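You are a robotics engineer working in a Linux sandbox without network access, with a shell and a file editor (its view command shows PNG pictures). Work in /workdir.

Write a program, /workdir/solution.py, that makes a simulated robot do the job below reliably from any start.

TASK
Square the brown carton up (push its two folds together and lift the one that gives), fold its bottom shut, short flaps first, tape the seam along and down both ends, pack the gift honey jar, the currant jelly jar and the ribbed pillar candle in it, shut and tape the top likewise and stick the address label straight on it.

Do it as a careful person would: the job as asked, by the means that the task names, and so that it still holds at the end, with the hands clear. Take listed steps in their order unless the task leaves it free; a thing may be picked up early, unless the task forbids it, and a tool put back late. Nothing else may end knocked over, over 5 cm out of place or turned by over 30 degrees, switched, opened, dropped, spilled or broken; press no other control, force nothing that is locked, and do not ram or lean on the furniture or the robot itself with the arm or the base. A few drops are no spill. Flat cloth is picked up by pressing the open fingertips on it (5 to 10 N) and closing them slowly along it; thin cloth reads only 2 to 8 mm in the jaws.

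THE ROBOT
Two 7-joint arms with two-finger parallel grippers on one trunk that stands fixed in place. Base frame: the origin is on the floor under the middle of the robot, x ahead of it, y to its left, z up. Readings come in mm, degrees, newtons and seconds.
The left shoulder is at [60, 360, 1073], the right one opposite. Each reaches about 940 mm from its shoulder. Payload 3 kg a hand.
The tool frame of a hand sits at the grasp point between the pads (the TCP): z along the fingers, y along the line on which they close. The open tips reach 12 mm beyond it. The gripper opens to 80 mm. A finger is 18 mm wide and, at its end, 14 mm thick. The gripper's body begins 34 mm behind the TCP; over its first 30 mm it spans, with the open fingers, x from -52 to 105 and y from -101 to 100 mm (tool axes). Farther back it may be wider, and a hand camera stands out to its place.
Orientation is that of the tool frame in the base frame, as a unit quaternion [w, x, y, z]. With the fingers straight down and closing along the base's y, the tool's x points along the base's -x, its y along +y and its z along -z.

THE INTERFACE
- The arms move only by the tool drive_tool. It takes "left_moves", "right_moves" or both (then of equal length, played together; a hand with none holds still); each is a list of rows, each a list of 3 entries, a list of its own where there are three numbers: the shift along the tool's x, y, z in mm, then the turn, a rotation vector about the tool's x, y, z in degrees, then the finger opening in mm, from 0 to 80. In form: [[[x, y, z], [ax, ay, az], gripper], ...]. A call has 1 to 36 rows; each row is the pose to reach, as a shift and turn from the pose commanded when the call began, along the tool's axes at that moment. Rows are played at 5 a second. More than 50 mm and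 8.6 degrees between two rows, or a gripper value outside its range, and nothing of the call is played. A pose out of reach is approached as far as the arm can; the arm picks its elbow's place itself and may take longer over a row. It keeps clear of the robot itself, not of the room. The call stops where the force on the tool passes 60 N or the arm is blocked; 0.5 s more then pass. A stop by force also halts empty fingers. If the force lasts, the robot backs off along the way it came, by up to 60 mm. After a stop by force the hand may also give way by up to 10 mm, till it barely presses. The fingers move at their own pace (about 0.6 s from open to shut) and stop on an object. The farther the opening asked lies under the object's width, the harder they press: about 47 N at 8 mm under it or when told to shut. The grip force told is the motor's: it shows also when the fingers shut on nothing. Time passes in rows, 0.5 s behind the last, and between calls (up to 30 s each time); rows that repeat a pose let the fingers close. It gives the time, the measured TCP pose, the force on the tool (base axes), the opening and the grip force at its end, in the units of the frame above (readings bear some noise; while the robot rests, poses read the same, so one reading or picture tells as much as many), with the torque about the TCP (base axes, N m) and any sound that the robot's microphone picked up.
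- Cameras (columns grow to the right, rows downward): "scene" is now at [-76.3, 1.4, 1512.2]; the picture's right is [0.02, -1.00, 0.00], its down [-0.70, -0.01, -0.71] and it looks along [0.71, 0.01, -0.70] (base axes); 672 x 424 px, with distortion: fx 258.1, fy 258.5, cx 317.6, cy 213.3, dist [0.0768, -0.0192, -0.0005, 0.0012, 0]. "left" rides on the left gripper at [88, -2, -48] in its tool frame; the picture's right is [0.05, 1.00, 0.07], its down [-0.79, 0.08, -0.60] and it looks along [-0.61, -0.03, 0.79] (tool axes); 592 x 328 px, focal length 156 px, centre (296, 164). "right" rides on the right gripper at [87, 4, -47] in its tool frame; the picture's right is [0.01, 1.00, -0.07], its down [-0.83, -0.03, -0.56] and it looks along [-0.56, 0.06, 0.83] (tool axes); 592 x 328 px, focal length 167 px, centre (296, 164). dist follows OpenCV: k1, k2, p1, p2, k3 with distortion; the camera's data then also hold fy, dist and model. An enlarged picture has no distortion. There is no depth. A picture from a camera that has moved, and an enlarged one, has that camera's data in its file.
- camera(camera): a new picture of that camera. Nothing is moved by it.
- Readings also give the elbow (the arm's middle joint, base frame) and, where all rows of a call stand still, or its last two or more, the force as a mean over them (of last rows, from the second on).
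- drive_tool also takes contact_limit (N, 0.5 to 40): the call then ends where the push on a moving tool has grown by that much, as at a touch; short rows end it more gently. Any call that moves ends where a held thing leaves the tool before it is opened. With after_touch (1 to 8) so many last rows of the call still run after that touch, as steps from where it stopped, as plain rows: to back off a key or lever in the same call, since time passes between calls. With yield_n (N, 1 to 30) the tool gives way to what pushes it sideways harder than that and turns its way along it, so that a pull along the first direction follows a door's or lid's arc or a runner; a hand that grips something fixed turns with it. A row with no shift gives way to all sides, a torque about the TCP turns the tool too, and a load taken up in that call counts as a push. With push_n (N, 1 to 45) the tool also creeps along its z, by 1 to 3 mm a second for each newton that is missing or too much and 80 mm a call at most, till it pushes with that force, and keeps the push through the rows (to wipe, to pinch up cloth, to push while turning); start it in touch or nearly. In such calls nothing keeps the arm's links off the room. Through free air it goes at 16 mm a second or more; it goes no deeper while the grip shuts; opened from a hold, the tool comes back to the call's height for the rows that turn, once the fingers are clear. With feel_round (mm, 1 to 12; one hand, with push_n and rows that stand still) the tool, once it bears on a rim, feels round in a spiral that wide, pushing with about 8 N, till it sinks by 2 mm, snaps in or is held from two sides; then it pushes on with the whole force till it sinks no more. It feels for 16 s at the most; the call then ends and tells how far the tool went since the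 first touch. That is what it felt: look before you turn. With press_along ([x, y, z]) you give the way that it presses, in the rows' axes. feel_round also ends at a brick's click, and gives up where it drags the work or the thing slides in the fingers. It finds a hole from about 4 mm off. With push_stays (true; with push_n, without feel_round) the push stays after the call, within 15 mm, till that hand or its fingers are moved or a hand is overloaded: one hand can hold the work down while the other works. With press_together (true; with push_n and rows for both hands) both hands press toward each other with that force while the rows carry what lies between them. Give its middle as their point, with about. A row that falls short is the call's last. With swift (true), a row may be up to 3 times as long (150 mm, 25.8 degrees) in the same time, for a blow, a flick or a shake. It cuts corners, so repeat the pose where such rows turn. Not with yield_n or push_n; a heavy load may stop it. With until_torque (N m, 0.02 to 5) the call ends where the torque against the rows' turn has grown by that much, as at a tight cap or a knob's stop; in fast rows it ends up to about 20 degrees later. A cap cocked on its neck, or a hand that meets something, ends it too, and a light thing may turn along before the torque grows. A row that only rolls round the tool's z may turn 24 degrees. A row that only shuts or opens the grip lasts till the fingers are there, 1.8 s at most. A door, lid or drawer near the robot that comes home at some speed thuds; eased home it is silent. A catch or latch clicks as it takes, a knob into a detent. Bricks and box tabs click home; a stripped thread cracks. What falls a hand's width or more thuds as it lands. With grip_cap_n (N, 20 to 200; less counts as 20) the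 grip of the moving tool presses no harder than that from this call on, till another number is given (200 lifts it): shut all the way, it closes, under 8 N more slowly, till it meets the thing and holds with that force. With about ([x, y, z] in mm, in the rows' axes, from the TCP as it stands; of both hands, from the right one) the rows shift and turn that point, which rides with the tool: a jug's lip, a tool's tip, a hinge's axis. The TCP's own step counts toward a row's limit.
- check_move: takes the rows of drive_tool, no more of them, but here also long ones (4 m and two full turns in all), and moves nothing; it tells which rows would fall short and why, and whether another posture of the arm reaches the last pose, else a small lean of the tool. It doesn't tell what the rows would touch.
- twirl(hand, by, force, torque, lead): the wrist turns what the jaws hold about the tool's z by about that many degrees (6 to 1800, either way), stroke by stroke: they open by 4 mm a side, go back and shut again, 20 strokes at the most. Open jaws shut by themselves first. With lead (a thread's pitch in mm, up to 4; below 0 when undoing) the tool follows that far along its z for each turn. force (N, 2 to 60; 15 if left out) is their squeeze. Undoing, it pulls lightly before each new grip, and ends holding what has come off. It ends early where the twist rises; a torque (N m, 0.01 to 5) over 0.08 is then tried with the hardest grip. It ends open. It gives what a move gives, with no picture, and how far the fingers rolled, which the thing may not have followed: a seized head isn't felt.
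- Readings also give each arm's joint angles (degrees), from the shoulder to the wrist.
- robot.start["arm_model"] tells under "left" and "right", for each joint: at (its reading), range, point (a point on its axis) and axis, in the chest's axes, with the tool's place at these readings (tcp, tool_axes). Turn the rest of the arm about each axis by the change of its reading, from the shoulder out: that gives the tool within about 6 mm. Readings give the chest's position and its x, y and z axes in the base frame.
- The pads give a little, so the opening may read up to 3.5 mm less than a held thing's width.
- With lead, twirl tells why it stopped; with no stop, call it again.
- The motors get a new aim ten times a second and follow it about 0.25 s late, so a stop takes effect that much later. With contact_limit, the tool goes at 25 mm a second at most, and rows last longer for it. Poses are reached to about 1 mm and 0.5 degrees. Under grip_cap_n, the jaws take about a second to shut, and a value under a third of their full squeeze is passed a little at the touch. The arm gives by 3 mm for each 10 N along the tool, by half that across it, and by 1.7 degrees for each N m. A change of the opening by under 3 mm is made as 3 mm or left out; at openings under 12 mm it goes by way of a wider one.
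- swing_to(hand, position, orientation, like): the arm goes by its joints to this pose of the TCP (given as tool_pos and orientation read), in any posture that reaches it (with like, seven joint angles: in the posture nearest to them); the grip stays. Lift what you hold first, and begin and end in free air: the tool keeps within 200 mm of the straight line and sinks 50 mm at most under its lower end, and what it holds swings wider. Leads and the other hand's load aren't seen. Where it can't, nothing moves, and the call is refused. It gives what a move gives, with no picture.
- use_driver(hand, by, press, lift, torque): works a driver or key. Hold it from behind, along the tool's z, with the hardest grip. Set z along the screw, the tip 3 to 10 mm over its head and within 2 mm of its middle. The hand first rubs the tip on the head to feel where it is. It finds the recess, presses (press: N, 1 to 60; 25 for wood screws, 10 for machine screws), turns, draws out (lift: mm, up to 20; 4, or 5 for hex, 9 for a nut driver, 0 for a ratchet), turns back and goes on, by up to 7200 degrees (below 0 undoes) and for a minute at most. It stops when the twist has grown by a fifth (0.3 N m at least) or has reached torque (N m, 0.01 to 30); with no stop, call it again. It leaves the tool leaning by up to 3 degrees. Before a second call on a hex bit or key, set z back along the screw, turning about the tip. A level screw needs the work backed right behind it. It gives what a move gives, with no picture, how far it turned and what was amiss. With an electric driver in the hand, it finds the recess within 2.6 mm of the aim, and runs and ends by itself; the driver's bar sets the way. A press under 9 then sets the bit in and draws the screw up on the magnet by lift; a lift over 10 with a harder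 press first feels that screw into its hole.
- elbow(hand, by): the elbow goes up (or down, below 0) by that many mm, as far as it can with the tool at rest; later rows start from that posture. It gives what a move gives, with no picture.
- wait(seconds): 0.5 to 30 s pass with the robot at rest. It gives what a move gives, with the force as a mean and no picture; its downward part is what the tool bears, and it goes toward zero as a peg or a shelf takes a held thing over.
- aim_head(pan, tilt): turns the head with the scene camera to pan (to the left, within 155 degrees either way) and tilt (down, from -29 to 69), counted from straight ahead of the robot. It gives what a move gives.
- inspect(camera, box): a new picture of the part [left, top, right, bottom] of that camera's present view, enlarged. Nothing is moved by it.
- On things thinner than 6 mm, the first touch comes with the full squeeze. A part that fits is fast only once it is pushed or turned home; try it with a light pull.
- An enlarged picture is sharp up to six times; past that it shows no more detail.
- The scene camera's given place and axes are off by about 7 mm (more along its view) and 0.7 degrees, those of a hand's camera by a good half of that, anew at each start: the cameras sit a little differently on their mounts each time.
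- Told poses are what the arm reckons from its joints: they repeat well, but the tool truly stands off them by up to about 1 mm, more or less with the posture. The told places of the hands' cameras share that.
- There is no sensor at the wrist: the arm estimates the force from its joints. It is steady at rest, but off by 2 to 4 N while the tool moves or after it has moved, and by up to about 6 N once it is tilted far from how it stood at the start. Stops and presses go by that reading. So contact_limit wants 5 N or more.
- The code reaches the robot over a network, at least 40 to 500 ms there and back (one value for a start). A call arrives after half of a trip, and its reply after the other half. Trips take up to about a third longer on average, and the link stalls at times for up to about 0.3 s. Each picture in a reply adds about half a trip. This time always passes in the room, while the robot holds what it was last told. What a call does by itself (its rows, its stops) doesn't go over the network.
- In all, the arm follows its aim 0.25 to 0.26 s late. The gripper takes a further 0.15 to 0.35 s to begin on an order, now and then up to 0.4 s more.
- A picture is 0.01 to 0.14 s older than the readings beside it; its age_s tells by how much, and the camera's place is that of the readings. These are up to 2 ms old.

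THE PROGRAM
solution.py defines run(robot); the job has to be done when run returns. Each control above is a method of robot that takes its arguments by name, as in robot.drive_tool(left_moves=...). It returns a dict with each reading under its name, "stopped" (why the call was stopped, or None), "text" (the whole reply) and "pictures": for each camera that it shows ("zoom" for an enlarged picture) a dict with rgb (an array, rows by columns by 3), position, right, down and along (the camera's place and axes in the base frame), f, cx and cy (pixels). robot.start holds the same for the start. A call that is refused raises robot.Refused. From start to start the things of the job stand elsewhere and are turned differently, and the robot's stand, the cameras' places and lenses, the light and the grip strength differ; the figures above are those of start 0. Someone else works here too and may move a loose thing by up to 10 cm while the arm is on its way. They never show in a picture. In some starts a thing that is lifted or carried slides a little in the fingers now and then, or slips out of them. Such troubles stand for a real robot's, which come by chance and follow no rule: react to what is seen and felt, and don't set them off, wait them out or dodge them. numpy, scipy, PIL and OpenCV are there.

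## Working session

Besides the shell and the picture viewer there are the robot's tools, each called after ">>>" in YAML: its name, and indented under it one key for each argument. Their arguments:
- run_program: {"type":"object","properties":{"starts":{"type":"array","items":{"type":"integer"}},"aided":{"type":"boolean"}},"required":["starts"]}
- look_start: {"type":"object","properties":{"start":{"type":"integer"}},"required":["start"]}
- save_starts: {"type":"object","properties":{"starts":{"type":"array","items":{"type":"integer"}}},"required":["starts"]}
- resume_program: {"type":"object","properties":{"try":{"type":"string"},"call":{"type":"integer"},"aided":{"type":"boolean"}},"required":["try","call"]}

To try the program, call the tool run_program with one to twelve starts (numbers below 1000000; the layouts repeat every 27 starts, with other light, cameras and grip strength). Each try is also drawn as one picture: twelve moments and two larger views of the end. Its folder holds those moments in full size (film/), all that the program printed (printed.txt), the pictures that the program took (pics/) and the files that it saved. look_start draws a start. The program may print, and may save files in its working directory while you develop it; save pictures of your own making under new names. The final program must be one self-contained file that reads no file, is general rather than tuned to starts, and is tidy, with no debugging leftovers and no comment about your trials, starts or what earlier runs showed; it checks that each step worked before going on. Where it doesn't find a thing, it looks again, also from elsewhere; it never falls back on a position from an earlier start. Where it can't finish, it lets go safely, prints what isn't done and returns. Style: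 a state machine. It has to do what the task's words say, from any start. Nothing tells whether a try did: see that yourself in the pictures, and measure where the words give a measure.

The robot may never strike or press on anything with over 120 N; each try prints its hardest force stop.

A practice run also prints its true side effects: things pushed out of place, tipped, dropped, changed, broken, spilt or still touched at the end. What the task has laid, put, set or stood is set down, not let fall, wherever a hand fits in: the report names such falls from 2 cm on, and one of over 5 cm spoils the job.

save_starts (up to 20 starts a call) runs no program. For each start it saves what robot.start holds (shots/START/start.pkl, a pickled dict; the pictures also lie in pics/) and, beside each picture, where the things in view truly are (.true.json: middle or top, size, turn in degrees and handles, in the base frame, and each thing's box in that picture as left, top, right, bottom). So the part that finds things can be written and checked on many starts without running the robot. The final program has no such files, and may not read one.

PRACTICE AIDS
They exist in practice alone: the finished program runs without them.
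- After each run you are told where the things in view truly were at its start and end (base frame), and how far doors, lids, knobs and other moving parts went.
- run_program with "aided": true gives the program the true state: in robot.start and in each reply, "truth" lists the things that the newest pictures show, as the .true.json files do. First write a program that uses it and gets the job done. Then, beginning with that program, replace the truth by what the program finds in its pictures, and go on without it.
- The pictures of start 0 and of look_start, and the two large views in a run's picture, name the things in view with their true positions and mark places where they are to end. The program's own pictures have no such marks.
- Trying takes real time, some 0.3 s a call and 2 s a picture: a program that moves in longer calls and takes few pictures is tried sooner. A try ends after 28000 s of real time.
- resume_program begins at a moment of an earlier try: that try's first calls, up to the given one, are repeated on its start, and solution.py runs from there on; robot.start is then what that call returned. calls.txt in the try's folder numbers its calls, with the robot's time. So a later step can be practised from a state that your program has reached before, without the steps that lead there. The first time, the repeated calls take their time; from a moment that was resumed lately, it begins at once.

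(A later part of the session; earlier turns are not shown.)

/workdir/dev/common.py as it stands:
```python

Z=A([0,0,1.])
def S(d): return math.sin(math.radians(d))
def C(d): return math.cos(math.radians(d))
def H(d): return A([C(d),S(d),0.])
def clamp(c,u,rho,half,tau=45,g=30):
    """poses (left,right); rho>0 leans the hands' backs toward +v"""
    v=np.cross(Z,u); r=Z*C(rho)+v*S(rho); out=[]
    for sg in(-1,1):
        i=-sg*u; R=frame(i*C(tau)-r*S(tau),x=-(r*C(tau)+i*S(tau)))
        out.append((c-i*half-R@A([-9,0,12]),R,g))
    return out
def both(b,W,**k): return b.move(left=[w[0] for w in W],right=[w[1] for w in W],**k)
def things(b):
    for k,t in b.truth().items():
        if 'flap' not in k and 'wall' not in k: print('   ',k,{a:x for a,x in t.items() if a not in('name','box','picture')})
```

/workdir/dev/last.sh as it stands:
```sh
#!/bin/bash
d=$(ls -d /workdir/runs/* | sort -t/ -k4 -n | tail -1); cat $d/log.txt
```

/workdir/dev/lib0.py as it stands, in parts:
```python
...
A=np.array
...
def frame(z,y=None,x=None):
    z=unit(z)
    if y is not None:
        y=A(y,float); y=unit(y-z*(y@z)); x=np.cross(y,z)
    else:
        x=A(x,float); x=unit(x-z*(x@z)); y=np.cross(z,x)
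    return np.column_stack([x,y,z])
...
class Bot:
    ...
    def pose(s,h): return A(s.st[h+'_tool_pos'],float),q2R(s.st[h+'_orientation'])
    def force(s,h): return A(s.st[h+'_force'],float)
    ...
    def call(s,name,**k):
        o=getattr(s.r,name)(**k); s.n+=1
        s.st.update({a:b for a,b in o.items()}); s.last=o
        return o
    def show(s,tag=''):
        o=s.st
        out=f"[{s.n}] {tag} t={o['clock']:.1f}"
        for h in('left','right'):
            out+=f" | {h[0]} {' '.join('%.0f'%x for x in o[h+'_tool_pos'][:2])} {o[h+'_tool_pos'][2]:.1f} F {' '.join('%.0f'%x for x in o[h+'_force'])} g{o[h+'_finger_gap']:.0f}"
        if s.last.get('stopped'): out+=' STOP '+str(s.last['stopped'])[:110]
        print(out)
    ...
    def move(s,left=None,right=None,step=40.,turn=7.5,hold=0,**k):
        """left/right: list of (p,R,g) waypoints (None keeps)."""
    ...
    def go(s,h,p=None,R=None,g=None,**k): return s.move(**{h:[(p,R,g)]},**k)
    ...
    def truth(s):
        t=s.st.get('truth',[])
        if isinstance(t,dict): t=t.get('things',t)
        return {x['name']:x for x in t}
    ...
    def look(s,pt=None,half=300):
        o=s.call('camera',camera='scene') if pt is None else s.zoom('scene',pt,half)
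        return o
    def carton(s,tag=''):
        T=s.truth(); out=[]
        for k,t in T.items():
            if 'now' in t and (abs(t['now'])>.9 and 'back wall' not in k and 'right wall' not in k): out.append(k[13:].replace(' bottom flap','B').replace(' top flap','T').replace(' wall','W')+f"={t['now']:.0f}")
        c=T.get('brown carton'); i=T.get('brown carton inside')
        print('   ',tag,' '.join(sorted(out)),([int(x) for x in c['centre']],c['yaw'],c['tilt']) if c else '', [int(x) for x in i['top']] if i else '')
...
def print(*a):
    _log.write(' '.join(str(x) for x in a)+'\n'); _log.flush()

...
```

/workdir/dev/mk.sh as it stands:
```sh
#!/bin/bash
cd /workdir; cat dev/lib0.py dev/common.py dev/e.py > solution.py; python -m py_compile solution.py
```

>>> resume_program:
  try: "022_start18"
  call: 37
  aided: true

```text
start 18: the program ran to its end; ended at 80 s after 11 calls; force stops 0; side effects: parcel left is still touched; picture: runs/023_start18/film.png
truly, at the start (base frame, mm): brown carton middle [665.0, -23.0, 740.0], turned -82.0 degrees; gift honey jar middle [597.0, 284.0, 774.0], turned -7.0 degrees; brown carton inside top [623.0, -29.0, 822.0], turned -82.0 degrees; currant jelly jar middle [688.0, 265.0, 774.0], turned 118.0 degrees; ribbed pillar candle middle [762.0, 195.0, 769.0], turned -109.0 degrees; address label middle [863.0, 104.0, 814.0], turned -89.0 degrees; brown carton back bottom flap middle [600.0, -194.0, 750.0], turned to 0.0 degrees (shut 90.0, open 0.0); brown carton front bottom flap middle [577.0, -36.0, 740.0], turned to 0.0 degrees (shut 90.0, open 0.0); brown carton left bottom flap middle [576.0, -5.0, 747.0], turned to 0.0 degrees (shut 90.0, open 0.0); brown carton back wall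 middle [688.0, -181.0, 750.0], turned to 178.0 degrees (shut 90.0, open 0.0); brown carton left wall middle [660.0, 7.0, 747.0], turned to 2.0 degrees (shut 90.0, open 0.0); brown carton back top flap middle [775.0, -168.0, 750.0], turned to 0.0 degrees (shut 90.0, open 0.0); brown carton left top flap middle [744.0, 19.0, 747.0], turned to 0.0 degrees (shut 90.0, open 0.0); brown carton front top flap middle [753.0, -10.0, 740.0], turned to 0.0 degrees (shut 90.0, open 0.0); parcel string ball middle [775.0, 404.0, 769.0], turned -121.0 degrees
truly, at the end (base frame, mm): gift honey jar middle [597.0, 284.0, 774.0], turned -7.0 degrees; currant jelly jar middle [688.0, 265.0, 774.0], turned 118.0 degrees; ribbed pillar candle middle [762.0, 195.0, 769.0], turned -109.0 degrees; address label middle [863.0, 104.0, 814.0], turned -89.0 degrees; brown carton left wall middle [630.0, 5.0, 747.0], turned to 2.0 degrees (shut 90.0, open 0.0); brown carton left bottom flap middle [547.0, -12.0, 747.0], turned to 0.0 degrees (shut 90.0, open 0.0); brown carton left top flap middle [714.0, 21.0, 747.0], turned to 0.0 degrees (shut 90.0, open 0.0); brown carton front bottom flap middle [549.0, -42.0, 740.0], turned to 0.0 degrees (shut 90.0, open 0.0); brown carton back wall middle [667.0, -182.0, 750.0], turned to 178.0 degrees (shut 90.0, open 0.0); brown carton back bottom flap middle [580.0, -199.0, 750.0], turned to 0.0 degrees (shut 90.0, open 0.0); brown carton back top flap middle [754.0, -165.0, 750.0], turned to 0.0 degrees (shut 90.0, open 0.0); label feeder middle [889.0, 104.0, 776.0], turned -89.0 degrees; red tape gun middle [784.0, -457.0, 768.0], turned 49.0 degrees; parcel string ball middle [775.0, 404.0, 769.0], turned -121.0 degrees
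truly, parts that move: brown carton back bottom flap turns from 90 (shut) to 0 (open) degrees: 0 at the start, 0 to 0 on the way, 0 at the end; brown carton front bottom flap turns from 90 (shut) to 0 (open) degrees: 0 at the start, 0 to 0 on the way, 0 at the end; brown carton left bottom flap turns from 90 (shut) to 0 (open) degrees: 0 at the start, 0 to 0 on the way, 0 at the end; brown carton back wall turns from 90 (shut) to 0 (open) degrees: 178 at the start, 178 to 178 on the way, 178 at the end; brown carton left wall turns from 90 (shut) to 0 (open) degrees: 2 at the start, 2 to 2 on the way, 2 at the end; brown carton back top flap turns from 90 (shut) to 0 (open) degrees: 0 at the start, 0 to 0 on the way, 0 at the end; brown carton left top flap turns from 90 (shut) to 0 (open) degrees: 0 at the start, 0 to 0 on the way, 0 at the end; brown carton front top flap turns from 90 (shut) to 0 (open) degrees: 0 at the start, 0 to 0 on the way, 0 at the end
```

```bash
cd /workdir && dev/last.sh | sed 's/np.float64//g' | cut -c1-700
```

```text
[649.7   4.9 787.8] [-0.4  1.2  1.1]
None
[1]  t=67.6 | l 648 6 771.6 F -1 -0 2 g30 | r 532 -261 1022.0 F 0 0 0 g80
None
[2]  t=68.5 | l 648 6 771.4 F -1 -0 2 g30 | r 532 -261 1022.0 F 0 0 0 g80
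stopped in row 8 (left hand): the force on the tool changed by as much as was asked; the commanded pose now lies on the row's line, as far along as the tool got
[3]  t=71.2 | l 646 7 763.6 F -1 0 2 g30 | r 532 -261 1021.9 F 0 0 1 g80 STOP stopped in row 8 (left hand): the force on the tool changed by as much as was asked; the commanded pose now li
stopped in row 3 (left hand): the force on the tool changed by as much as was asked; the commanded pose now lies on the row's line, as far along as the tool got
[4]  t=72.5 | l 647 7 763.7 F -1 0 3 g30 | r 532 -261 1022.0 F 1 0 1 g80 STOP stopped in row 3 (left hand): the force on the tool changed by as much as was asked; the commanded pose now li
clock: 72.5
left_tool_pos: [647.0, 7.1, 763.7]
left_orientation: [-0.286, 0.608, 0.696, 0.253]
left_force: [-0.7, 0.0, 2.6]
left_torque: [-0.35, 0.02, -0.13]
left_finger_gap: 29.9
left_grasp_force: 0.0
left_joint angles: [48.0, 85.9, -28.0, 28.3, -2.5, 100.8, -45.0]
left_elbow: [302.7, 148.0, 1023.1]
right_tool_pos: [531.7, -261.3, 1022.0]
right_orientation: [0.0, 0.001, 1.0, 0.0]
right_force: [0.7, 0.0, 0.7]
right_torque: [0.03, -0.03, -0.18]
right_finger_gap: 79.9
right_grasp_force: 0.0
right_joint angles: [15.7, -7.8, -3.8, 135.3, -0.6, 52.5, 12.4]
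right_elbow: [99.1, -355.0, 1397.0]
left joints allow a turn about the tool's z of: [160.0, -160.0]
chest position: [0.0, 0.0, 1073.1]
chest axes: [[1.0, 0.0, 0.0], [0.0, 1.0, 0.0001], [0.0, -0.0001, 1.0]]
head pan, tilt: [4.8, 42.3]
stopped in row 3 (left hand): the force on the tool changed by as much as was asked; the commanded pose now lies on the row's line, as far along as the tool got
[5]  t=74.0 | l 647 6 763.4 F -2 -0 12 g30 | r 532 -261 1022.1 F 0 0 1 g80
[6]  t=75.0 | l 647 6 763.4 F -1 -0 12 g30 | r 532 -261 1022.1 F 1 0 0 g80
     leftW=2 ([636, -25, 740], -79.0, 0) [595, -33, 822]
[7]  t=76.9 | l 608 1 763.4 F 0 0 13 g30 | r 532 -261 1022.1 F 0 0 0 g80
     leftW=2 ([636, -25, 740], -79.0, 0) [595, -33, 822]
[8]  t=78.5 | l 627 3 763.4 F -1 1 11 g30 | r 532 -261 1022.1 F 0 0 0 g80
     leftW=2 ([636, -25, 740], -79.0, 0) [595, -33, 822]
```

```bash
cd /workdir
sed -i 's/tau=45,g=30/tau=33,g=30/' dev/common.py
cat > dev/e.py <<'EOF'
def run(robot):
    b=Bot(robot); b.call('camera',camera='scene')
    T=b.truth(); zt=739; c=T['brown carton inside']
    u=H(c['yaw']); v=np.cross(Z,u); c0=A(c['top'])+42*v; c0[2]=zt
    ax=c0+Z*110
    p,R=b.cmd['right']; b.move(right=[(p+Z*80,)])
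    both(b,[clamp(ax+Z*170,u,0,150),clamp(ax+Z*120,u,-45,135),clamp(ax,u,-45,130)]); b.show('beside')
    for half in(114,110,105):
        both(b,[clamp(ax,u,-45,half)],step=6,hold=2); b.show(half); b.carton()
    up=A([660,-100,zt+190])
    both(b,[clamp(ax+Z*30,u,-45,105),clamp(up,u,-45,105)],step=20,hold=1); b.show('up'); b.carton()
    both(b,[clamp(up,u,r,105) for r in np.linspace(-45,45,13)[1:]],hold=1); b.show('turned'); b.carton(); b.look(up,350)
    dn=up+v*28; dn[2]=zt+131
    both(b,[clamp(dn+Z*8,u,45,105),clamp(dn,u,45,105)],step=12,hold=1); b.show('down'); b.carton()
    both(b,[clamp(dn,u,45,118),clamp(dn,u,45,140),clamp(dn+Z*200,u,0,200)],step=20); b.show('off'); b.look(up,350); b.carton()
    print(b.st['left_joint angles'],b.st['right_joint angles'])
EOF
dev/mk.sh
```

```text
(no output)
```

>>> resume_program:
  try: "017_start18"
  call: 16
  aided: true

```text
start 18: the program ran to its end; ended at 54 s after 13 calls; force stops 0; side effects: none; picture: runs/024_start18/film.png
truly, at the start (base frame, mm): brown carton middle [665.0, -23.0, 740.0], turned -82.0 degrees; gift honey jar middle [597.0, 284.0, 774.0], turned -7.0 degrees; brown carton inside top [623.0, -29.0, 822.0], turned -82.0 degrees; currant jelly jar middle [688.0, 265.0, 774.0], turned 118.0 degrees; ribbed pillar candle middle [762.0, 195.0, 769.0], turned -109.0 degrees; address label middle [863.0, 104.0, 814.0], turned -89.0 degrees; brown carton back bottom flap middle [600.0, -194.0, 750.0], turned to 0.0 degrees (shut 90.0, open 0.0); brown carton front bottom flap middle [577.0, -36.0, 740.0], turned to 0.0 degrees (shut 90.0, open 0.0); brown carton left bottom flap middle [576.0, -5.0, 747.0], turned to 0.0 degrees (shut 90.0, open 0.0); brown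 carton back wall middle [688.0, -181.0, 750.0], turned to 178.0 degrees (shut 90.0, open 0.0); brown carton left wall middle [660.0, 7.0, 747.0], turned to 2.0 degrees (shut 90.0, open 0.0); brown carton back top flap middle [775.0, -168.0, 750.0], turned to 0.0 degrees (shut 90.0, open 0.0); brown carton left top flap middle [744.0, 19.0, 747.0], turned to 0.0 degrees (shut 90.0, open 0.0); brown carton front top flap middle [753.0, -10.0, 740.0], turned to 0.0 degrees (shut 90.0, open 0.0); parcel string ball middle [775.0, 404.0, 769.0], turned -121.0 degrees
truly, at the end (base frame, mm): brown carton middle [479.0, -739.0, 162.0], turned 139.0 degrees; gift honey jar middle [597.0, 284.0, 774.0], turned -7.0 degrees; currant jelly jar middle [688.0, 265.0, 774.0], turned 118.0 degrees; ribbed pillar candle middle [762.0, 195.0, 769.0], turned -109.0 degrees; address label middle [863.0, 104.0, 814.0], turned -89.0 degrees; red tape gun middle [784.0, -457.0, 768.0], turned 49.0 degrees; label feeder middle [889.0, 104.0, 776.0], turned -89.0 degrees; parcel string ball middle [775.0, 404.0, 769.0], turned -121.0 degrees
truly, parts that move: brown carton back bottom flap turns from 90 (shut) to 0 (open) degrees: 0 at the start, 0 to 0 on the way, 0 at the end; brown carton front bottom flap turns from 90 (shut) to 0 (open) degrees: 0 at the start, 0 to 0 on the way, 0 at the end; brown carton left bottom flap turns from 90 (shut) to 0 (open) degrees: 0 at the start, 0 to 1.1 on the way, 0.9 at the end; brown carton back wall turns from 90 (shut) to 0 (open) degrees: 178 at the start, 45 to 178 on the way, 45 at the end; brown carton left wall turns from 90 (shut) to 0 (open) degrees: 2 at the start, 2 to 135 on the way, 135 at the end; brown carton back top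 flap turns from 90 (shut) to 0 (open) degrees: 0 at the start, -2.7 to 0 on the way, -2.7 at the end; brown carton left top flap turns from 90 (shut) to 0 (open) degrees: 0 at the start, 0 to 5.8 on the way, 5.8 at the end; brown carton front top flap turns from 90 (shut) to 0 (open) degrees: 0 at the start, 0 to 9.3 on the way, 9.3 at the end
```

```bash
cd /workdir && dev/last.sh | cut -c1-260 && python dev/mont.py -c 2 -w 500 last2
```

```text
[3] beside t=37.2 | l 661 -5 848.1 F -1 1 -1 g30 | r 707 -291 848.2 F -1 0 -2 g30
[4] 114 t=39.0 | l 664 -21 848.4 F -0 3 -1 g30 | r 705 -276 848.2 F -1 -1 -1 g30
     leftW=89 ([682, -146, 740], -81.0, 0) [641, -153, 822]
[5] 110 t=40.3 | l 664 -22 848.1 F -2 8 -2 g30 | r 705 -276 848.1 F 0 -8 -1 g30
     leftW=89 ([683, -147, 740], -80.0, 0) [642, -154, 822]
[6] 105 t=41.6 | l 666 -23 847.9 F -4 16 -1 g30 | r 705 -277 848.5 F 1 -16 -2 g30
     leftW=89 ([683, -148, 741], -80.0, 0) [641, -155, 823]
[7] up t=43.8 | l 643 23 928.2 F -1 12 -0 g30 | r 681 -224 927.7 F -0 -9 -1 g30
     leftW=109 ([663, -134, 766], -86.0, 9) [631, -146, 852]
[8] turned t=47.1 | l 640 19 928.6 F -1 4 -3 g30 | r 678 -219 928.9 F 1 -5 1 g30
     leftB=1 leftW=131 rightT=-2 ([593, -187, 814], -95.0, 34) [602, -197, 905]
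[11] down t=50.0 | l 668 23 869.5 F -1 2 -2 g30 | r 709 -214 875.8 F 3 -3 12 g29
     backT=-3 frontT=9 leftT=6 leftW=135 rightT=-5 ([583, -193, 809], -96.0, 38) [600, -195, 900]
[12] off t=53.7 | l 653 116 1068.7 F -1 2 -2 g30 | r 721 -308 1069.3 F -2 -1 -1 g30
      ([479, -739, 162], 139.0, 180) 
[-54.8, 31.4, 76.2, 118.4, 39.0, 34.6, -97.9] [-21.0, 31.8, 14.7, 83.5, 46.2, 87.6, -117.7]
/workdir/runs/024_start18 (1000, 313) ['034_zoom.png', '038_zoom.png']
```

View /tmp/m.png

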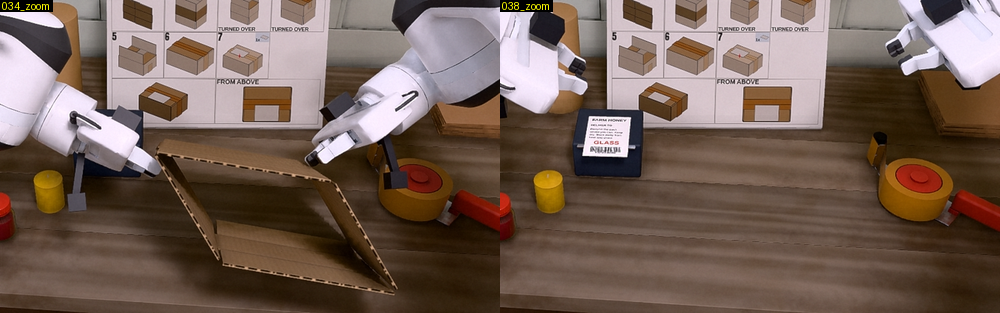

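```bash
cd /workdir && cat > dev/e.py <<'EOF'
def run(robot):
    b=Bot(robot)
    T=b.truth(); zt=T['brown carton inside']['top'][2]-83; c=T['brown carton inside']
    u=H(c['yaw']); v=np.cross(Z,u); c0=A(c['top'])+42*v; c0[2]=zt
    def drag(h,pt,R,g,tip,tag,depth=6):
        p=pt-R@A(tip)
        b.move(**{h:[(p+Z*40,R,g),(p+Z*8,R,g)]},hold=1); f0=b.force(h)
        o=b.move(**{h:[(p-Z*8,R,g)]},step=2,contact_limit=6); z=b.pose(h)[0][2]-p[2]; p=p+Z*z; out=[]
        for d in(u,v):
            F=[]
            for s in(14,-14):
                b.move(**{h:[(p-Z*depth+d*s,R,g)]},step=8,hold=1); F.append(b.force(h)-f0)
            out.append('%.2f (N %.0f)'%((F[1]-F[0])@d/(F[0][2]+F[1][2]),F[0][2]))
        print(tag,round(z,1),out,b.truth()['brown carton inside']['top'],(o['stopped'] or '')[:60])
        b.move(**{h:[(p+Z*40,R,g)]})
    b.go('left',b.cmd['left'][0]+A([0,150,0]))
    pt=c0+u*170+Z*12
    for tl in(0,20,30,35,40,45,30):
        R=frame(-Z*C(tl)-u*S(tl),x=-u); drag('right',pt,R,30,[-9 if tl else 0,0,12],f'block side {tl}')
    for tl in(15,28):
        R=frame(-Z*C(tl)+u*S(tl),x=-u); drag('right',pt,R,30,[9,0,12],f'cam side tilt {tl}')
    R=frame(-Z*C(20)-u*S(20),y=-u); drag('right',pt,R,30,[0,-29,12],'side 20')
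EOF
dev/mk.sh
```

```text
(no output)
```

>>> run_program:
  starts: [18]
  aided: true

```text
start 18: the program ran to its end; ended at 119 s after 71 calls; force stops 0; side effects: none; picture: runs/025_start18/film.png
truly, at the start (base frame, mm): brown carton middle [665.0, -23.0, 740.0], turned -82.0 degrees; gift honey jar middle [597.0, 284.0, 774.0], turned -7.0 degrees; brown carton inside top [623.0, -29.0, 822.0], turned -82.0 degrees; currant jelly jar middle [688.0, 265.0, 774.0], turned 118.0 degrees; ribbed pillar candle middle [762.0, 195.0, 769.0], turned -109.0 degrees; address label middle [863.0, 104.0, 814.0], turned -89.0 degrees; brown carton back bottom flap middle [600.0, -194.0, 750.0], turned to 0.0 degrees (shut 90.0, open 0.0); brown carton front bottom flap middle [577.0, -36.0, 740.0], turned to 0.0 degrees (shut 90.0, open 0.0); brown carton left bottom flap middle [576.0, -5.0, 747.0], turned to 0.0 degrees (shut 90.0, open 0.0); brown carton back wall middle [688.0, -181.0, 750.0], turned to 178.0 degrees (shut 90.0, open 0.0); brown carton left wall middle [660.0, 7.0, 747.0], turned to 2.0 degrees (shut 90.0, open 0.0); brown carton back top flap middle [775.0, -168.0, 750.0], turned to 0.0 degrees (shut 90.0, open 0.0); brown carton left top flap middle [744.0, 19.0, 747.0], turned to 0.0 degrees (shut 90.0, open 0.0); brown carton front top flap middle [753.0, -10.0, 740.0], turned to 0.0 degrees (shut 90.0, open 0.0); parcel string ball middle [775.0, 404.0, 769.0], turned -121.0 degrees
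truly, at the end (base frame, mm): brown carton middle [643.0, 37.0, 740.0], turned -90.0 degrees; gift honey jar middle [597.0, 284.0, 774.0], turned -7.0 degrees; brown carton inside top [601.0, 37.0, 822.0], turned -90.0 degrees; currant jelly jar middle [688.0, 265.0, 774.0], turned 118.0 degrees; ribbed pillar candle middle [762.0, 195.0, 769.0], turned -109.0 degrees; address label middle [863.0, 104.0, 814.0], turned -89.0 degrees; brown carton back wall middle [642.0, -123.0, 750.0], turned to 178.0 degrees (shut 90.0, open 0.0); brown carton back top flap middle [731.0, -123.0, 750.0], turned to 0.4 degrees (shut 90.0, open 0.0); brown carton back bottom flap middle [553.0, -123.0, 750.0], turned to 0.0 degrees (shut 90.0, open 0.0); brown carton front top flap middle [732.0, 36.0, 740.0], turned to 0.0 degrees (shut 90.0, open 0.0); brown carton left top flap middle [728.0, 67.0, 747.0], turned to 0.1 degrees (shut 90.0, open 0.0); brown carton left wall middle [643.0, 67.0, 747.0], turned to 2.0 degrees (shut 90.0, open 0.0); brown carton front bottom flap middle [554.0, 37.0, 740.0], turned to -0.0 degrees (shut 90.0, open 0.0); brown carton left bottom flap middle [558.0, 67.0, 747.0], turned to 0.1 degrees (shut 90.0, open 0.0); red tape gun middle [784.0, -457.0, 768.0], turned 49.0 degrees; label feeder middle [889.0, 104.0, 776.0], turned -89.0 degrees
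truly, parts that move: brown carton back bottom flap turns from 90 (shut) to 0 (open) degrees: 0 at the start, 0 to 0 on the way, 0 at the end; brown carton front bottom flap turns from 90 (shut) to 0 (open) degrees: 0 at the start, 0 to 0 on the way, -0 at the end; brown carton left bottom flap turns from 90 (shut) to 0 (open) degrees: 0 at the start, 0 to 0.1 on the way, 0.1 at the end; brown carton back wall turns from 90 (shut) to 0 (open) degrees: 178 at the start, 178 to 178 on the way, 178 at the end; brown carton left wall turns from 90 (shut) to 0 (open) degrees: 2 at the start, 2 to 2 on the way, 2 at the end; brown carton back top flap turns from 90 (shut) to 0 (open) degrees: 0 at the start, 0 to 0.4 on the way, 0.4 at the end; brown carton left top flap turns from 90 (shut) to 0 (open) degrees: 0 at the start, 0 to 0.1 on the way, 0.1 at the end; brown carton front top flap turns from 90 (shut) to 0 (open) degrees: 0 at the start, 0 to 0 on the way, 0 at the end
```

```bash
cd /workdir && dev/last.sh | sed 's/np.float64//g' | cut -c1-260
```

```text
block side 0 -0.5 ['0.42 (N 9)', '0.44 (N 9)'] [619.0, -26.0, 826.0] stopped in row 7 (right hand): the force on the tool changed
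block side 20 -1.1 ['0.42 (N 11)', '0.33 (N 12)'] [617.0, -22.0, 826.0] stopped in row 7 (right hand): the force on the tool changed
block side 30 -1.3 ['0.44 (N 12)', '0.33 (N 12)'] [616.0, -16.0, 826.0] stopped in row 7 (right hand): the force on the tool changed
block side 35 -1.5 ['0.35 (N 14)', '0.26 (N 13)'] [613.0, -7.0, 826.0] stopped in row 8 (right hand): the force on the tool changed
block side 40 -1.8 ['0.49 (N 11)', '0.24 (N 13)'] [613.0, 1.0, 826.0] stopped in row 7 (right hand): the force on the tool changed
block side 45 -2.0 ['0.44 (N 11)', '0.31 (N 11)'] [613.0, 9.0, 826.0] stopped in row 8 (right hand): the force on the tool changed
block side 30 -2.3 ['0.42 (N 12)', '0.27 (N 12)'] [612.0, 15.0, 826.0] stopped in row 7 (right hand): the force on the tool changed
cam side tilt 15 -2.5 ['0.38 (N 11)', '0.30 (N 11)'] [608.0, 23.0, 826.0] stopped in row 8 (right hand): the force on the tool changed
cam side tilt 28 -2.6 ['0.47 (N 10)', '0.39 (N 10)'] [605.0, 31.0, 826.0] stopped in row 8 (right hand): the force on the tool changed
side 20 -3.1 ['0.40 (N 11)', '0.33 (N 12)'] [601.0, 33.0, 826.0] stopped in row 8 (right hand): the force on the tool changed
```

```bash
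cd /workdir && cat > dev/e.py <<'EOF'
def run(robot):
    b=Bot(robot); b.call('camera',camera='scene')
    T=b.truth(); zt=739; c=T['brown carton inside']
    u=H(c['yaw']); v=np.cross(Z,u); c0=A(c['top'])+42*v; c0[2]=zt
    ax=c0+Z*110
    p,R=b.cmd['right']; b.move(right=[(p+Z*80,)])
    both(b,[clamp(ax+Z*170,u,0,150),clamp(ax+Z*100,u,0,135)])
    for rho,tau,g in((0,33,30),(0,33,0),(0,15,30),(-45,33,30)):
        both(b,[clamp(ax,u,rho,128,tau,g)],hold=2)
        both(b,[clamp(ax,u,rho,106,tau,g)],step=6,hold=2); b.show((rho,tau,g)); b.carton()
        both(b,[clamp(ax+Z*15,u,rho,106,tau,g)],step=15); b.show('up'); b.carton()
        b.call('wait',seconds=2); b.carton()
        both(b,[clamp(ax,u,rho,106,tau,g)],step=15); b.show('down'); b.carton()
        b.move(left=[clamp(ax+v*8,u,rho,106,tau,g)[0]],right=[clamp(ax-v*8,u,rho,106,tau,g)[1]],hold=1); b.show('shear'); b.carton()
        both(b,[clamp(ax,u,rho,106,tau,g),clamp(ax,u,rho,128,tau,g)],step=10)
EOF
dev/mk.sh
```

```text
(no output)
```

>>> resume_program:
  try: "017_start18"
  call: 16
  aided: true

```text
start 18: the program ran to its end; ended at 81 s after 31 calls; force stops 0; side effects: none; picture: runs/026_start18/film.png
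truly, at the start (base frame, mm): brown carton middle [665.0, -23.0, 740.0], turned -82.0 degrees; gift honey jar middle [597.0, 284.0, 774.0], turned -7.0 degrees; brown carton inside top [623.0, -29.0, 822.0], turned -82.0 degrees; currant jelly jar middle [688.0, 265.0, 774.0], turned 118.0 degrees; ribbed pillar candle middle [762.0, 195.0, 769.0], turned -109.0 degrees; address label middle [863.0, 104.0, 814.0], turned -89.0 degrees; brown carton back bottom flap middle [600.0, -194.0, 750.0], turned to 0.0 degrees (shut 90.0, open 0.0); brown carton front bottom flap middle [577.0, -36.0, 740.0], turned to 0.0 degrees (shut 90.0, open 0.0); brown carton left bottom flap middle [576.0, -5.0, 747.0], turned to 0.0 degrees (shut 90.0, open 0.0); brown carton back wall middle [688.0, -181.0, 750.0], turned to 178.0 degrees (shut 90.0, open 0.0); brown carton left wall middle [660.0, 7.0, 747.0], turned to 2.0 degrees (shut 90.0, open 0.0); brown carton back top flap middle [775.0, -168.0, 750.0], turned to 0.0 degrees (shut 90.0, open 0.0); brown carton left top flap middle [744.0, 19.0, 747.0], turned to 0.0 degrees (shut 90.0, open 0.0); brown carton front top flap middle [753.0, -10.0, 740.0], turned to 0.0 degrees (shut 90.0, open 0.0); parcel string ball middle [775.0, 404.0, 769.0], turned -121.0 degrees
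truly, at the end (base frame, mm): brown carton middle [671.0, -122.0, 740.0], turned -71.0 degrees; gift honey jar middle [597.0, 284.0, 774.0], turned -7.0 degrees; currant jelly jar middle [688.0, 265.0, 774.0], turned 118.0 degrees; ribbed pillar candle middle [762.0, 195.0, 769.0], turned -109.0 degrees; address label middle [863.0, 104.0, 814.0], turned -89.0 degrees; brown carton left wall middle [641.0, -36.0, 820.0], turned to 75.1 degrees (shut 90.0, open 0.0); brown carton right wall middle [714.0, -247.0, 819.0], turned to 75.1 degrees (shut 90.0, open 0.0); brown carton left top flap middle [721.0, -8.0, 820.0], turned to 0.0 degrees (shut 90.0, open 0.0); brown carton right bottom flap middle [634.0, -275.0, 819.0], turned to -0.0 degrees (shut 90.0, open 0.0); brown carton right top flap middle [795.0, -219.0, 819.0], turned to -0.0 degrees (shut 90.0, open 0.0); brown carton left bottom flap middle [561.0, -63.0, 820.0], turned to 0.0 degrees (shut 90.0, open 0.0); brown carton back wall middle [684.0, -161.0, 899.0], turned to 104.9 degrees (shut 90.0, open 0.0); brown carton back bottom flap middle [600.0, -190.0, 899.0], turned to 0.0 degrees (shut 90.0, open 0.0); brown carton front top flap middle [755.0, -93.0, 740.0], turned to 0.0 degrees (shut 90.0, open 0.0); brown carton back top flap middle [768.0, -132.0, 899.0], turned to 0.0 degrees (shut 90.0, open 0.0); brown carton front bottom flap middle [587.0, -151.0, 740.0], turned to 0.1 degrees (shut 90.0, open 0.0)
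truly, parts that move: brown carton back bottom flap turns from 90 (shut) to 0 (open) degrees: 0 at the start, 0 to 0 on the way, 0 at the end; brown carton front bottom flap turns from 90 (shut) to 0 (open) degrees: 0 at the start, 0 to 0.1 on the way, 0.1 at the end; brown carton left bottom flap turns from 90 (shut) to 0 (open) degrees: 0 at the start, 0 to 0 on the way, 0 at the end; brown carton back wall turns from 90 (shut) to 0 (open) degrees: 178 at the start, 93.5 to 178 on the way, 104.9 at the end; brown carton left wall turns from 90 (shut) to 0 (open) degrees: 2 at the start, 2 to 86.5 on the way, 75.1 at the end; brown carton back top flap turns from 90 (shut) to 0 (open) degrees: 0 at the start, 0 to 0 on the way, 0 at the end; brown carton left top flap turns from 90 (shut) to 0 (open) degrees: 0 at the start, 0 to 0 on the way, 0 at the end; brown carton front top flap turns from 90 (shut) to 0 (open) degrees: 0 at the start, 0 to 0 on the way, 0 at the end
```

```bash
cd /workdir && dev/last.sh | cut -c1-260
```

```text
[5] (0, 33, 30) t=39.2 | l 665 -28 847.8 F -1 4 -3 g30 | r 703 -268 848.1 F -1 -2 -2 g30
     leftW=61 ([679, -119, 759], -81.0, 10) [636, -111, 840]
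[6] up t=40.2 | l 664 -29 863.0 F -1 3 -2 g30 | r 703 -268 862.3 F -1 -3 -3 g30
     leftW=61 ([678, -112, 758], -81.0, 9) [634, -106, 839]
     leftW=61 ([678, -112, 758], -81.0, 9) [634, -106, 839]
[8] down t=44.0 | l 664 -27 848.3 F -2 6 0 g30 | r 704 -271 848.3 F 0 -6 -2 g30
     leftW=62 ([678, -113, 753], -81.0, 7) [635, -110, 834]
[9] shear t=45.1 | l 673 -26 848.5 F -2 7 -0 g30 | r 696 -272 848.0 F 1 -7 -1 g30
     leftW=62 ([675, -113, 753], -82.0, 7) [632, -110, 834]
[12] (0, 33, 0) t=50.3 | l 664 -27 848.3 F -2 6 -1 g0 | r 704 -269 847.8 F 0 -5 -1 g0
     leftW=59 ([676, -105, 753], -81.0, 6) [633, -103, 834]
[13] up t=51.3 | l 664 -29 863.0 F 0 2 -0 g0 | r 703 -268 862.3 F -1 -1 -2 g0
     leftW=60 ([677, -107, 757], -81.0, 9) [633, -102, 838]
     leftW=60 ([677, -107, 757], -81.0, 9) [633, -102, 838]
[15] down t=55.0 | l 665 -27 848.7 F -1 8 2 g0 | r 703 -270 848.3 F -1 -6 -1 g0
     leftW=60 ([677, -108, 753], -81.0, 7) [634, -105, 834]
[16] shear t=56.1 | l 672 -26 848.6 F -3 6 0 g0 | r 696 -271 847.9 F -0 -5 -2 g0
     leftW=60 ([679, -107, 753], -84.0, 6) [636, -102, 834]
[19] (0, 15, 30) t=61.3 | l 666 -26 844.0 F -1 8 0 g30 | r 704 -271 843.6 F 0 -10 -2 g30
     leftW=56 ([675, -101, 752], -81.0, 6) [632, -99, 833]
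[20] up t=62.4 | l 664 -30 858.8 F -1 3 -2 g30 | r 703 -266 858.4 F -2 -4 -2 g30
     leftW=56 ([675, -105, 759], -81.0, 10) [632, -98, 840]
     leftW=56 ([675, -105, 759], -81.0, 10) [632, -98, 840]
[22] down t=66.1 | l 664 -29 843.9 F -0 3 0 g30 | r 703 -268 843.3 F -1 -4 -2 g30
     leftW=52 ([674, -99, 756], -81.0, 8) [631, -94, 837]
[23] shear t=67.3 | l 673 -29 843.9 F -1 4 -1 g30 | r 695 -268 843.1 F -1 -2 -2 g30
     leftW=50 ([681, -97, 757], -81.0, 9) [638, -92, 838]
[26] (-45, 33, 30) t=73.3 | l 665 -29 848.6 F -1 4 -0 g30 | r 704 -268 847.9 F -2 -2 -1 g30
     leftW=64 ([680, -135, 769], -72.0, 15) [633, -128, 848]
[27] up t=74.2 | l 665 -29 862.7 F -1 4 -1 g30 | r 704 -268 862.8 F -0 -2 -2 g30
     leftW=65 ([679, -134, 770], -72.0, 16) [632, -126, 849]
     leftW=65 ([679, -134, 770], -72.0, 16) [632, -126, 849]
[29] down t=78.1 | l 664 -29 848.2 F -1 3 -2 g30 | r 704 -268 848.6 F -1 -1 -1 g30
     leftW=63 ([680, -134, 770], -72.0, 16) [633, -126, 848]
[30] shear t=79.2 | l 673 -27 848.9 F -3 3 -2 g30 | r 696 -269 848.5 F -2 -1 -2 g30
     leftW=62 ([680, -133, 772], -72.0, 17) [633, -124, 850]
```

```bash
cd /workdir && cat >> dev/common.py <<'EOF'
def geo(b,zt):
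    c=b.truth()['brown carton inside']
    u=H(c['yaw']); v=np.cross(Z,u); c0=A(c['top'])+42*v; c0[2]=zt
    return u,v,c0
def square(b,zt):
    u,v,c0=geo(b,zt); L=c0-110*u; F=c0+270*u; hr=9.5
    def left(pt,tl):
        R=frame(-Z*C(tl)+u*S(tl),x=-u); return pt+Z*18*max(0,S(tl))-R@A([-9,0,12]),R,40
    def right(pt,al,g):
        R=frame(-Z*C(al)-u*S(al),y=-u); return pt-R@A([0,-g/2,12]),R,g
    pl=L-u*15+Z*.2; pr=F+u*12+Z*hr
    b.move(left=[left(pl+Z*h,8) for h in(200,30,0)],right=[right(pr+Z*h,9,80) for h in(200,30,0)])
    b.move(left=[left(L+u*4,8)],right=[right(F-u*5+Z*hr,9,80)],step=5,hold=2); b.show()
    k=.35
    def pose(th,pre):
        d=160*(1-C(th)); back=max(0,5-81*C(th)/S(th))
        return left(L+u*((d+pre)*k+2.5*(pre>5)-back),np.interp(th,[30,70],[8,33])),right(F-u*((d+pre)*(1-k)-2.5*(pre>5))+Z*(np.interp(th,[2,30,60,90],[hr-5.6,1,-1,-4])+160*S(th)),np.interp(th,[30,70],[9,5.7]),80)
    for seq in((5,10,15,20),(30,40,50,60,70,80),(90,100,108)):
        both(b,[pose(th,np.interp(th,[10,40],[11,3])) for th in seq],step=10,hold=1); b.show(seq[-1]); b.carton()
    p,R=b.cmd['left']; b.move(left=[(p-u*30+Z*10,),(p-u*100+Z*150,)])
    Hh=F-u*(160*(1-C(108))+3)*(1-k)-u*160*C(108)
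    def top(th,dz): return right(Hh+u*160*C(min(th,128))+Z*(160*S(th)-1+dz),5.7,80)
    b.move(right=[top(th,-4) for th in(113,120,127,133)],step=10)
    b.move(right=[top(140,-4)],step=3,contact_limit=12); b.show(); b.carton()
    b.move(right=[top(th,0) for th in (130,120,110,100,90)]+[top(90,30),top(90,80)],step=10,hold=1); b.carton('released')
EOF
cat > dev/e.py <<'EOF'
def run(robot):
    b=Bot(robot); zt=b.truth()['brown carton inside']['top'][2]-83
    square(b,zt)
    u,v,c0=geo(b,zt)
    ax=c0+Z*110
    both(b,[clamp(ax+Z*170,u,0,150),clamp(ax+Z*100,u,0,135)])
    for rho,tau,g in((-30,33,60),):
        both(b,[clamp(ax,u,rho,128,tau,g)],hold=2)
        for half in(112,110,108):
            both(b,[clamp(ax,u,rho,half,tau,g)],step=6,hold=2); b.show((rho,tau,g)); b.carton()
        b.move(left=[clamp(ax+v*8,u,rho,108,tau,g)[0]],right=[clamp(ax+v*8,u,rho,108,tau,g)[1]],hold=1); b.show('along v'); b.carton()
        ax=ax+v*8
        both(b,[clamp(ax+Z*15,u,rho,108,tau,g)],step=15); b.show('up'); b.carton()
        b.call('wait',seconds=2); b.carton(); b.look(ax,250)
        both(b,[clamp(ax,u,rho,108,tau,g)],step=15); b.show('down'); b.carton()
        both(b,[clamp(ax,u,rho,128,tau,g)],step=10)
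EOF
dev/mk.sh
```

```text
(no output)
```

>>> run_program:
  starts: [9]
  aided: true

```text
start 9: the program ran to its end; ended at 42 s after 20 calls; force stops 0; side effects: none; picture: runs/027_start9/film.png
truly, at the start (base frame, mm): gift honey jar middle [807.0, 313.0, 765.0], turned -30.0 degrees; brown carton inside top [646.0, -42.0, 814.0], turned -86.0 degrees; currant jelly jar middle [709.0, 159.0, 765.0], turned -72.0 degrees; ribbed pillar candle middle [638.0, 315.0, 760.0], turned -141.0 degrees; address label middle [903.0, 125.0, 805.0], turned -94.0 degrees; brown carton front bottom flap middle [599.0, -45.0, 732.0], turned to 0.0 degrees (shut 90.0, open 0.0); brown carton left bottom flap middle [601.0, -15.0, 739.0], turned to 0.0 degrees (shut 90.0, open 0.0); brown carton back bottom flap middle [611.0, -205.0, 741.0], turned to 0.0 degrees (shut 90.0, open 0.0); brown carton left wall middle [686.0, -9.0, 739.0], turned to 2.0 degrees (shut 90.0, open 0.0); brown carton back wall middle [699.0, -198.0, 741.0], turned to 178.0 degrees (shut 90.0, open 0.0); brown carton left top flap middle [770.0, -3.0, 739.0], turned to 0.0 degrees (shut 90.0, open 0.0); brown carton front top flap middle [776.0, -32.0, 732.0], turned to 0.0 degrees (shut 90.0, open 0.0); brown carton back top flap middle [788.0, -192.0, 741.0], turned to 0.0 degrees (shut 90.0, open 0.0); parcel string ball middle [789.0, 449.0, 760.0], turned -117.0 degrees
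truly, at the end (base frame, mm): brown carton middle [697.0, -117.0, 732.0], turned -76.0 degrees; gift honey jar middle [807.0, 313.0, 765.0], turned -30.0 degrees; brown carton inside top [656.0, -128.0, 814.0], turned -76.0 degrees; currant jelly jar middle [713.0, 158.0, 765.0], turned -72.0 degrees; ribbed pillar candle middle [638.0, 315.0, 760.0], turned -141.0 degrees; address label middle [903.0, 125.0, 805.0], turned -94.0 degrees; brown carton left wall middle [676.0, -35.0, 810.0], turned to 70.8 degrees (shut 90.0, open 0.0); brown carton right wall middle [731.0, -251.0, 809.0], turned to 70.8 degrees (shut 90.0, open 0.0); brown carton left top flap middle [758.0, -13.0, 810.0], turned to -0.0 degrees (shut 90.0, open 0.0); brown carton right bottom flap middle [649.0, -272.0, 809.0], turned to -0.0 degrees (shut 90.0, open 0.0); brown carton left bottom flap middle [593.0, -56.0, 810.0], turned to -0.0 degrees (shut 90.0, open 0.0); brown carton right top flap middle [814.0, -230.0, 809.0], turned to -0.0 degrees (shut 90.0, open 0.0); brown carton back wall middle [710.0, -168.0, 887.0], turned to 109.2 degrees (shut 90.0, open 0.0); brown carton back bottom flap middle [624.0, -190.0, 887.0], turned to 0.0 degrees (shut 90.0, open 0.0); brown carton front top flap middle [783.0, -95.0, 732.0], turned to 0.1 degrees (shut 90.0, open 0.0); brown carton back top flap middle [796.0, -146.0, 887.0], turned to 0.0 degrees (shut 90.0, open 0.0)
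truly, parts that move: brown carton front bottom flap turns from 90 (shut) to 0 (open) degrees: 0 at the start, 0 to 0.1 on the way, 0.1 at the end; brown carton left bottom flap turns from 90 (shut) to 0 (open) degrees: 0 at the start, 0 to 0 on the way, -0 at the end; brown carton back bottom flap turns from 90 (shut) to 0 (open) degrees: 0 at the start, 0 to 0 on the way, 0 at the end; brown carton left wall turns from 90 (shut) to 0 (open) degrees: 2 at the start, 2 to 135 on the way, 70.8 at the end; brown carton back wall turns from 90 (shut) to 0 (open) degrees: 178 at the start, 45 to 178 on the way, 109.2 at the end; brown carton left top flap turns from 90 (shut) to 0 (open) degrees: 0 at the start, 0 to 0 on the way, -0 at the end; brown carton front top flap turns from 90 (shut) to 0 (open) degrees: 0 at the start, 0 to 0.1 on the way, 0.1 at the end; brown carton back top flap turns from 90 (shut) to 0 (open) degrees: 0 at the start, 0 to 0 on the way, 0 at the end
```

```bash
cd /workdir && dev/last.sh | cut -c1-200
```

```text
[2]  t=6.3 | l 680 81 743.7 F -1 8 1 g40 | r 704 -269 758.3 F 0 -8 -1 g80
[3] 20 t=8.5 | l 680 79 743.7 F -1 13 2 g40 | r 704 -266 807.0 F 1 -10 -2 g80
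     leftW=8  [645, -37, 822]
[4] 80 t=12.6 | l 682 40 745.4 F -1 6 -1 g40 | r 698 -183 906.5 F -1 -5 8 g80
     leftW=82  [649, -90, 818]
[5] 108 t=14.7 | l 682 42 745.6 F 1 1 -1 g40 | r 694 -131 897.6 F 1 -1 5 g80
     leftW=114  [652, -128, 814]
[8]  t=20.2 | l 675 142 895.6 F 1 0 -0 g40 | r 692 -83 864.4 F -1 -1 4 g80 STOP stopped in row 4 (right hand): the force on the tool changed by as much as was asked; the commanded pose now l
     leftW=135  [653, -128, 814]
    released leftW=83  [654, -156, 814]
[12] (-30, 33, 60) t=32.9 | l 688 -24 840.0 F 1 4 0 g60 | r 706 -281 835.5 F 0 -6 -0 g60
     leftW=83  [647, -147, 814]
[13] (-30, 33, 60) t=34.2 | l 688 -27 840.3 F 0 1 -0 g60 | r 706 -278 835.3 F 0 -4 -0 g60
     leftW=73  [648, -135, 827]
[14] (-30, 33, 60) t=35.5 | l 688 -30 839.6 F -0 1 -0 g60 | r 706 -276 835.0 F -0 -3 -0 g60
     leftW=68  [650, -129, 831]
[15] along v t=36.6 | l 696 -29 840.3 F -1 1 0 g60 | r 714 -274 835.1 F -0 -2 -0 g60
     leftW=67  [651, -127, 831]
[16] up t=37.4 | l 696 -29 854.4 F 1 2 -0 g60 | r 714 -276 849.0 F 1 -2 -0 g60
     leftW=66  [652, -123, 829]
     leftW=66  [652, -123, 829]
[19] down t=41.3 | l 696 -29 840.0 F 1 1 0 g60 | r 714 -275 835.3 F 1 -2 1 g60
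     leftW=63 ([699, -125, 749], -76.0, 9) [655, -123, 829]
```

```bash
cd /workdir && cat > dev/e.py <<'EOF'
def run(robot):
    b=Bot(robot); zt=731; b.call('camera',camera='scene')
    u,v,c0=geo(b,zt); b.carton()
    h='right'
    def slide(p,R,n,d,g,tag,depth=4):
        b.move(right=[(p-n*25,R,g),(p-n*8,R,g)],hold=1); f0=b.force(h)
        o=b.move(right=[(p+n*8,R,g)],step=2,contact_limit=5); p=b.pose(h)[0]; b.show(tag)
        b.move(right=[(p+n*depth,)],hold=1); b.carton()
        for s in(14,-14,0):
            b.move(right=[(p+n*depth+d*s,R,g)],step=8,hold=1); print('   ',np.round(b.force(h)-f0,1)); b.carton()
        b.move(right=[(p-n*25,R,g)])
    R=frame(-Z,y=u); slide(c0+u*19+Z*(166+12),R,-Z,v,30,'top')
    # left hand backs the top-left corner, right presses the top of the right wall
    u,v,c0=geo(b,zt); sh=u*19
    b.move(left=[clamp(c0+sh+Z*250,u,0,130)[0],clamp(c0+sh+Z*145,u,0,125)[0],clamp(c0+sh+Z*145,u,0,115)[0]],right=[clamp(c0+sh+Z*250,u,0,140)[1]])
    p,R,g=clamp(c0+sh+Z*145,u,0,114)[1]; slide(p,R,-u,v,30,'wall tip',5)
    b.move(right=[(b.cmd[h][0]+Z*60,)])
    R=frame(-Z*C(18)-u*S(18),y=-u); p=c0+sh+u*114+Z*147-R@A([0,-40,12]); b.move(right=[(p+u*25+Z*60,R,80)]); slide(p,R,-u,v,80,'wall pad',5)
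    b.look(c0+Z*100,250)
EOF
dev/mk.sh
```

```text
(no output)
```

>>> resume_program:
  try: "027_start9"
  call: 9
  aided: true

```text
start 9: the program ran to its end; ended at 71 s after 28 calls; force stops 0; side effects: none; picture: runs/028_start9/film.png
truly, at the start (base frame, mm): gift honey jar middle [807.0, 313.0, 765.0], turned -30.0 degrees; brown carton inside top [646.0, -42.0, 814.0], turned -86.0 degrees; currant jelly jar middle [709.0, 159.0, 765.0], turned -72.0 degrees; ribbed pillar candle middle [638.0, 315.0, 760.0], turned -141.0 degrees; address label middle [903.0, 125.0, 805.0], turned -94.0 degrees; brown carton front bottom flap middle [599.0, -45.0, 732.0], turned to 0.0 degrees (shut 90.0, open 0.0); brown carton left bottom flap middle [601.0, -15.0, 739.0], turned to 0.0 degrees (shut 90.0, open 0.0); brown carton back bottom flap middle [611.0, -205.0, 741.0], turned to 0.0 degrees (shut 90.0, open 0.0); brown carton left wall middle [686.0, -9.0, 739.0], turned to 2.0 degrees (shut 90.0, open 0.0); brown carton back wall middle [699.0, -198.0, 741.0], turned to 178.0 degrees (shut 90.0, open 0.0); brown carton left top flap middle [770.0, -3.0, 739.0], turned to 0.0 degrees (shut 90.0, open 0.0); brown carton front top flap middle [776.0, -32.0, 732.0], turned to 0.0 degrees (shut 90.0, open 0.0); brown carton back top flap middle [788.0, -192.0, 741.0], turned to 0.0 degrees (shut 90.0, open 0.0); parcel string ball middle [789.0, 449.0, 760.0], turned -117.0 degrees
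truly, at the end (base frame, mm): brown carton middle [687.0, -83.0, 732.0], turned -87.0 degrees; gift honey jar middle [807.0, 313.0, 765.0], turned -30.0 degrees; brown carton inside top [645.0, -85.0, 814.0], turned -87.0 degrees; currant jelly jar middle [713.0, 158.0, 765.0], turned -72.0 degrees; ribbed pillar candle middle [638.0, 315.0, 760.0], turned -141.0 degrees; address label middle [903.0, 125.0, 805.0], turned -94.0 degrees; brown carton left wall middle [683.0, -5.0, 807.0], turned to 65.5 degrees (shut 90.0, open 0.0); brown carton right wall middle [694.0, -228.0, 806.0], turned to 65.5 degrees (shut 90.0, open 0.0); brown carton back wall middle [690.0, -149.0, 881.0], turned to 114.5 degrees (shut 90.0, open 0.0); brown carton left bottom flap middle [598.0, -9.0, 807.0], turned to 0.0 degrees (shut 90.0, open 0.0); brown carton left top flap middle [768.0, -1.0, 807.0], turned to 0.0 degrees (shut 90.0, open 0.0); brown carton right top flap middle [779.0, -224.0, 806.0], turned to -0.0 degrees (shut 90.0, open 0.0); brown carton right bottom flap middle [609.0, -232.0, 806.0], turned to -0.0 degrees (shut 90.0, open 0.0); brown carton back top flap middle [779.0, -145.0, 881.0], turned to 0.0 degrees (shut 90.0, open 0.0); brown carton back bottom flap middle [602.0, -154.0, 881.0], turned to 0.0 degrees (shut 90.0, open 0.0); brown carton front bottom flap middle [598.0, -87.0, 732.0], turned to 0.2 degrees (shut 90.0, open 0.0)
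truly, parts that move: brown carton front bottom flap turns from 90 (shut) to 0 (open) degrees: 0 at the start, 0 to 0.2 on the way, 0.2 at the end; brown carton left bottom flap turns from 90 (shut) to 0 (open) degrees: 0 at the start, 0 to 0 on the way, 0 at the end; brown carton back bottom flap turns from 90 (shut) to 0 (open) degrees: 0 at the start, 0 to 0 on the way, 0 at the end; brown carton left wall turns from 90 (shut) to 0 (open) degrees: 2 at the start, 2 to 135 on the way, 65.5 at the end; brown carton back wall turns from 90 (shut) to 0 (open) degrees: 178 at the start, 45 to 178 on the way, 114.5 at the end; brown carton left top flap turns from 90 (shut) to 0 (open) degrees: 0 at the start, 0 to 0 on the way, 0 at the end; brown carton front top flap turns from 90 (shut) to 0 (open) degrees: 0 at the start, 0 to 0.1 on the way, 0.1 at the end; brown carton back top flap turns from 90 (shut) to 0 (open) degrees: 0 at the start, 0 to 0 on the way, 0 at the end
```

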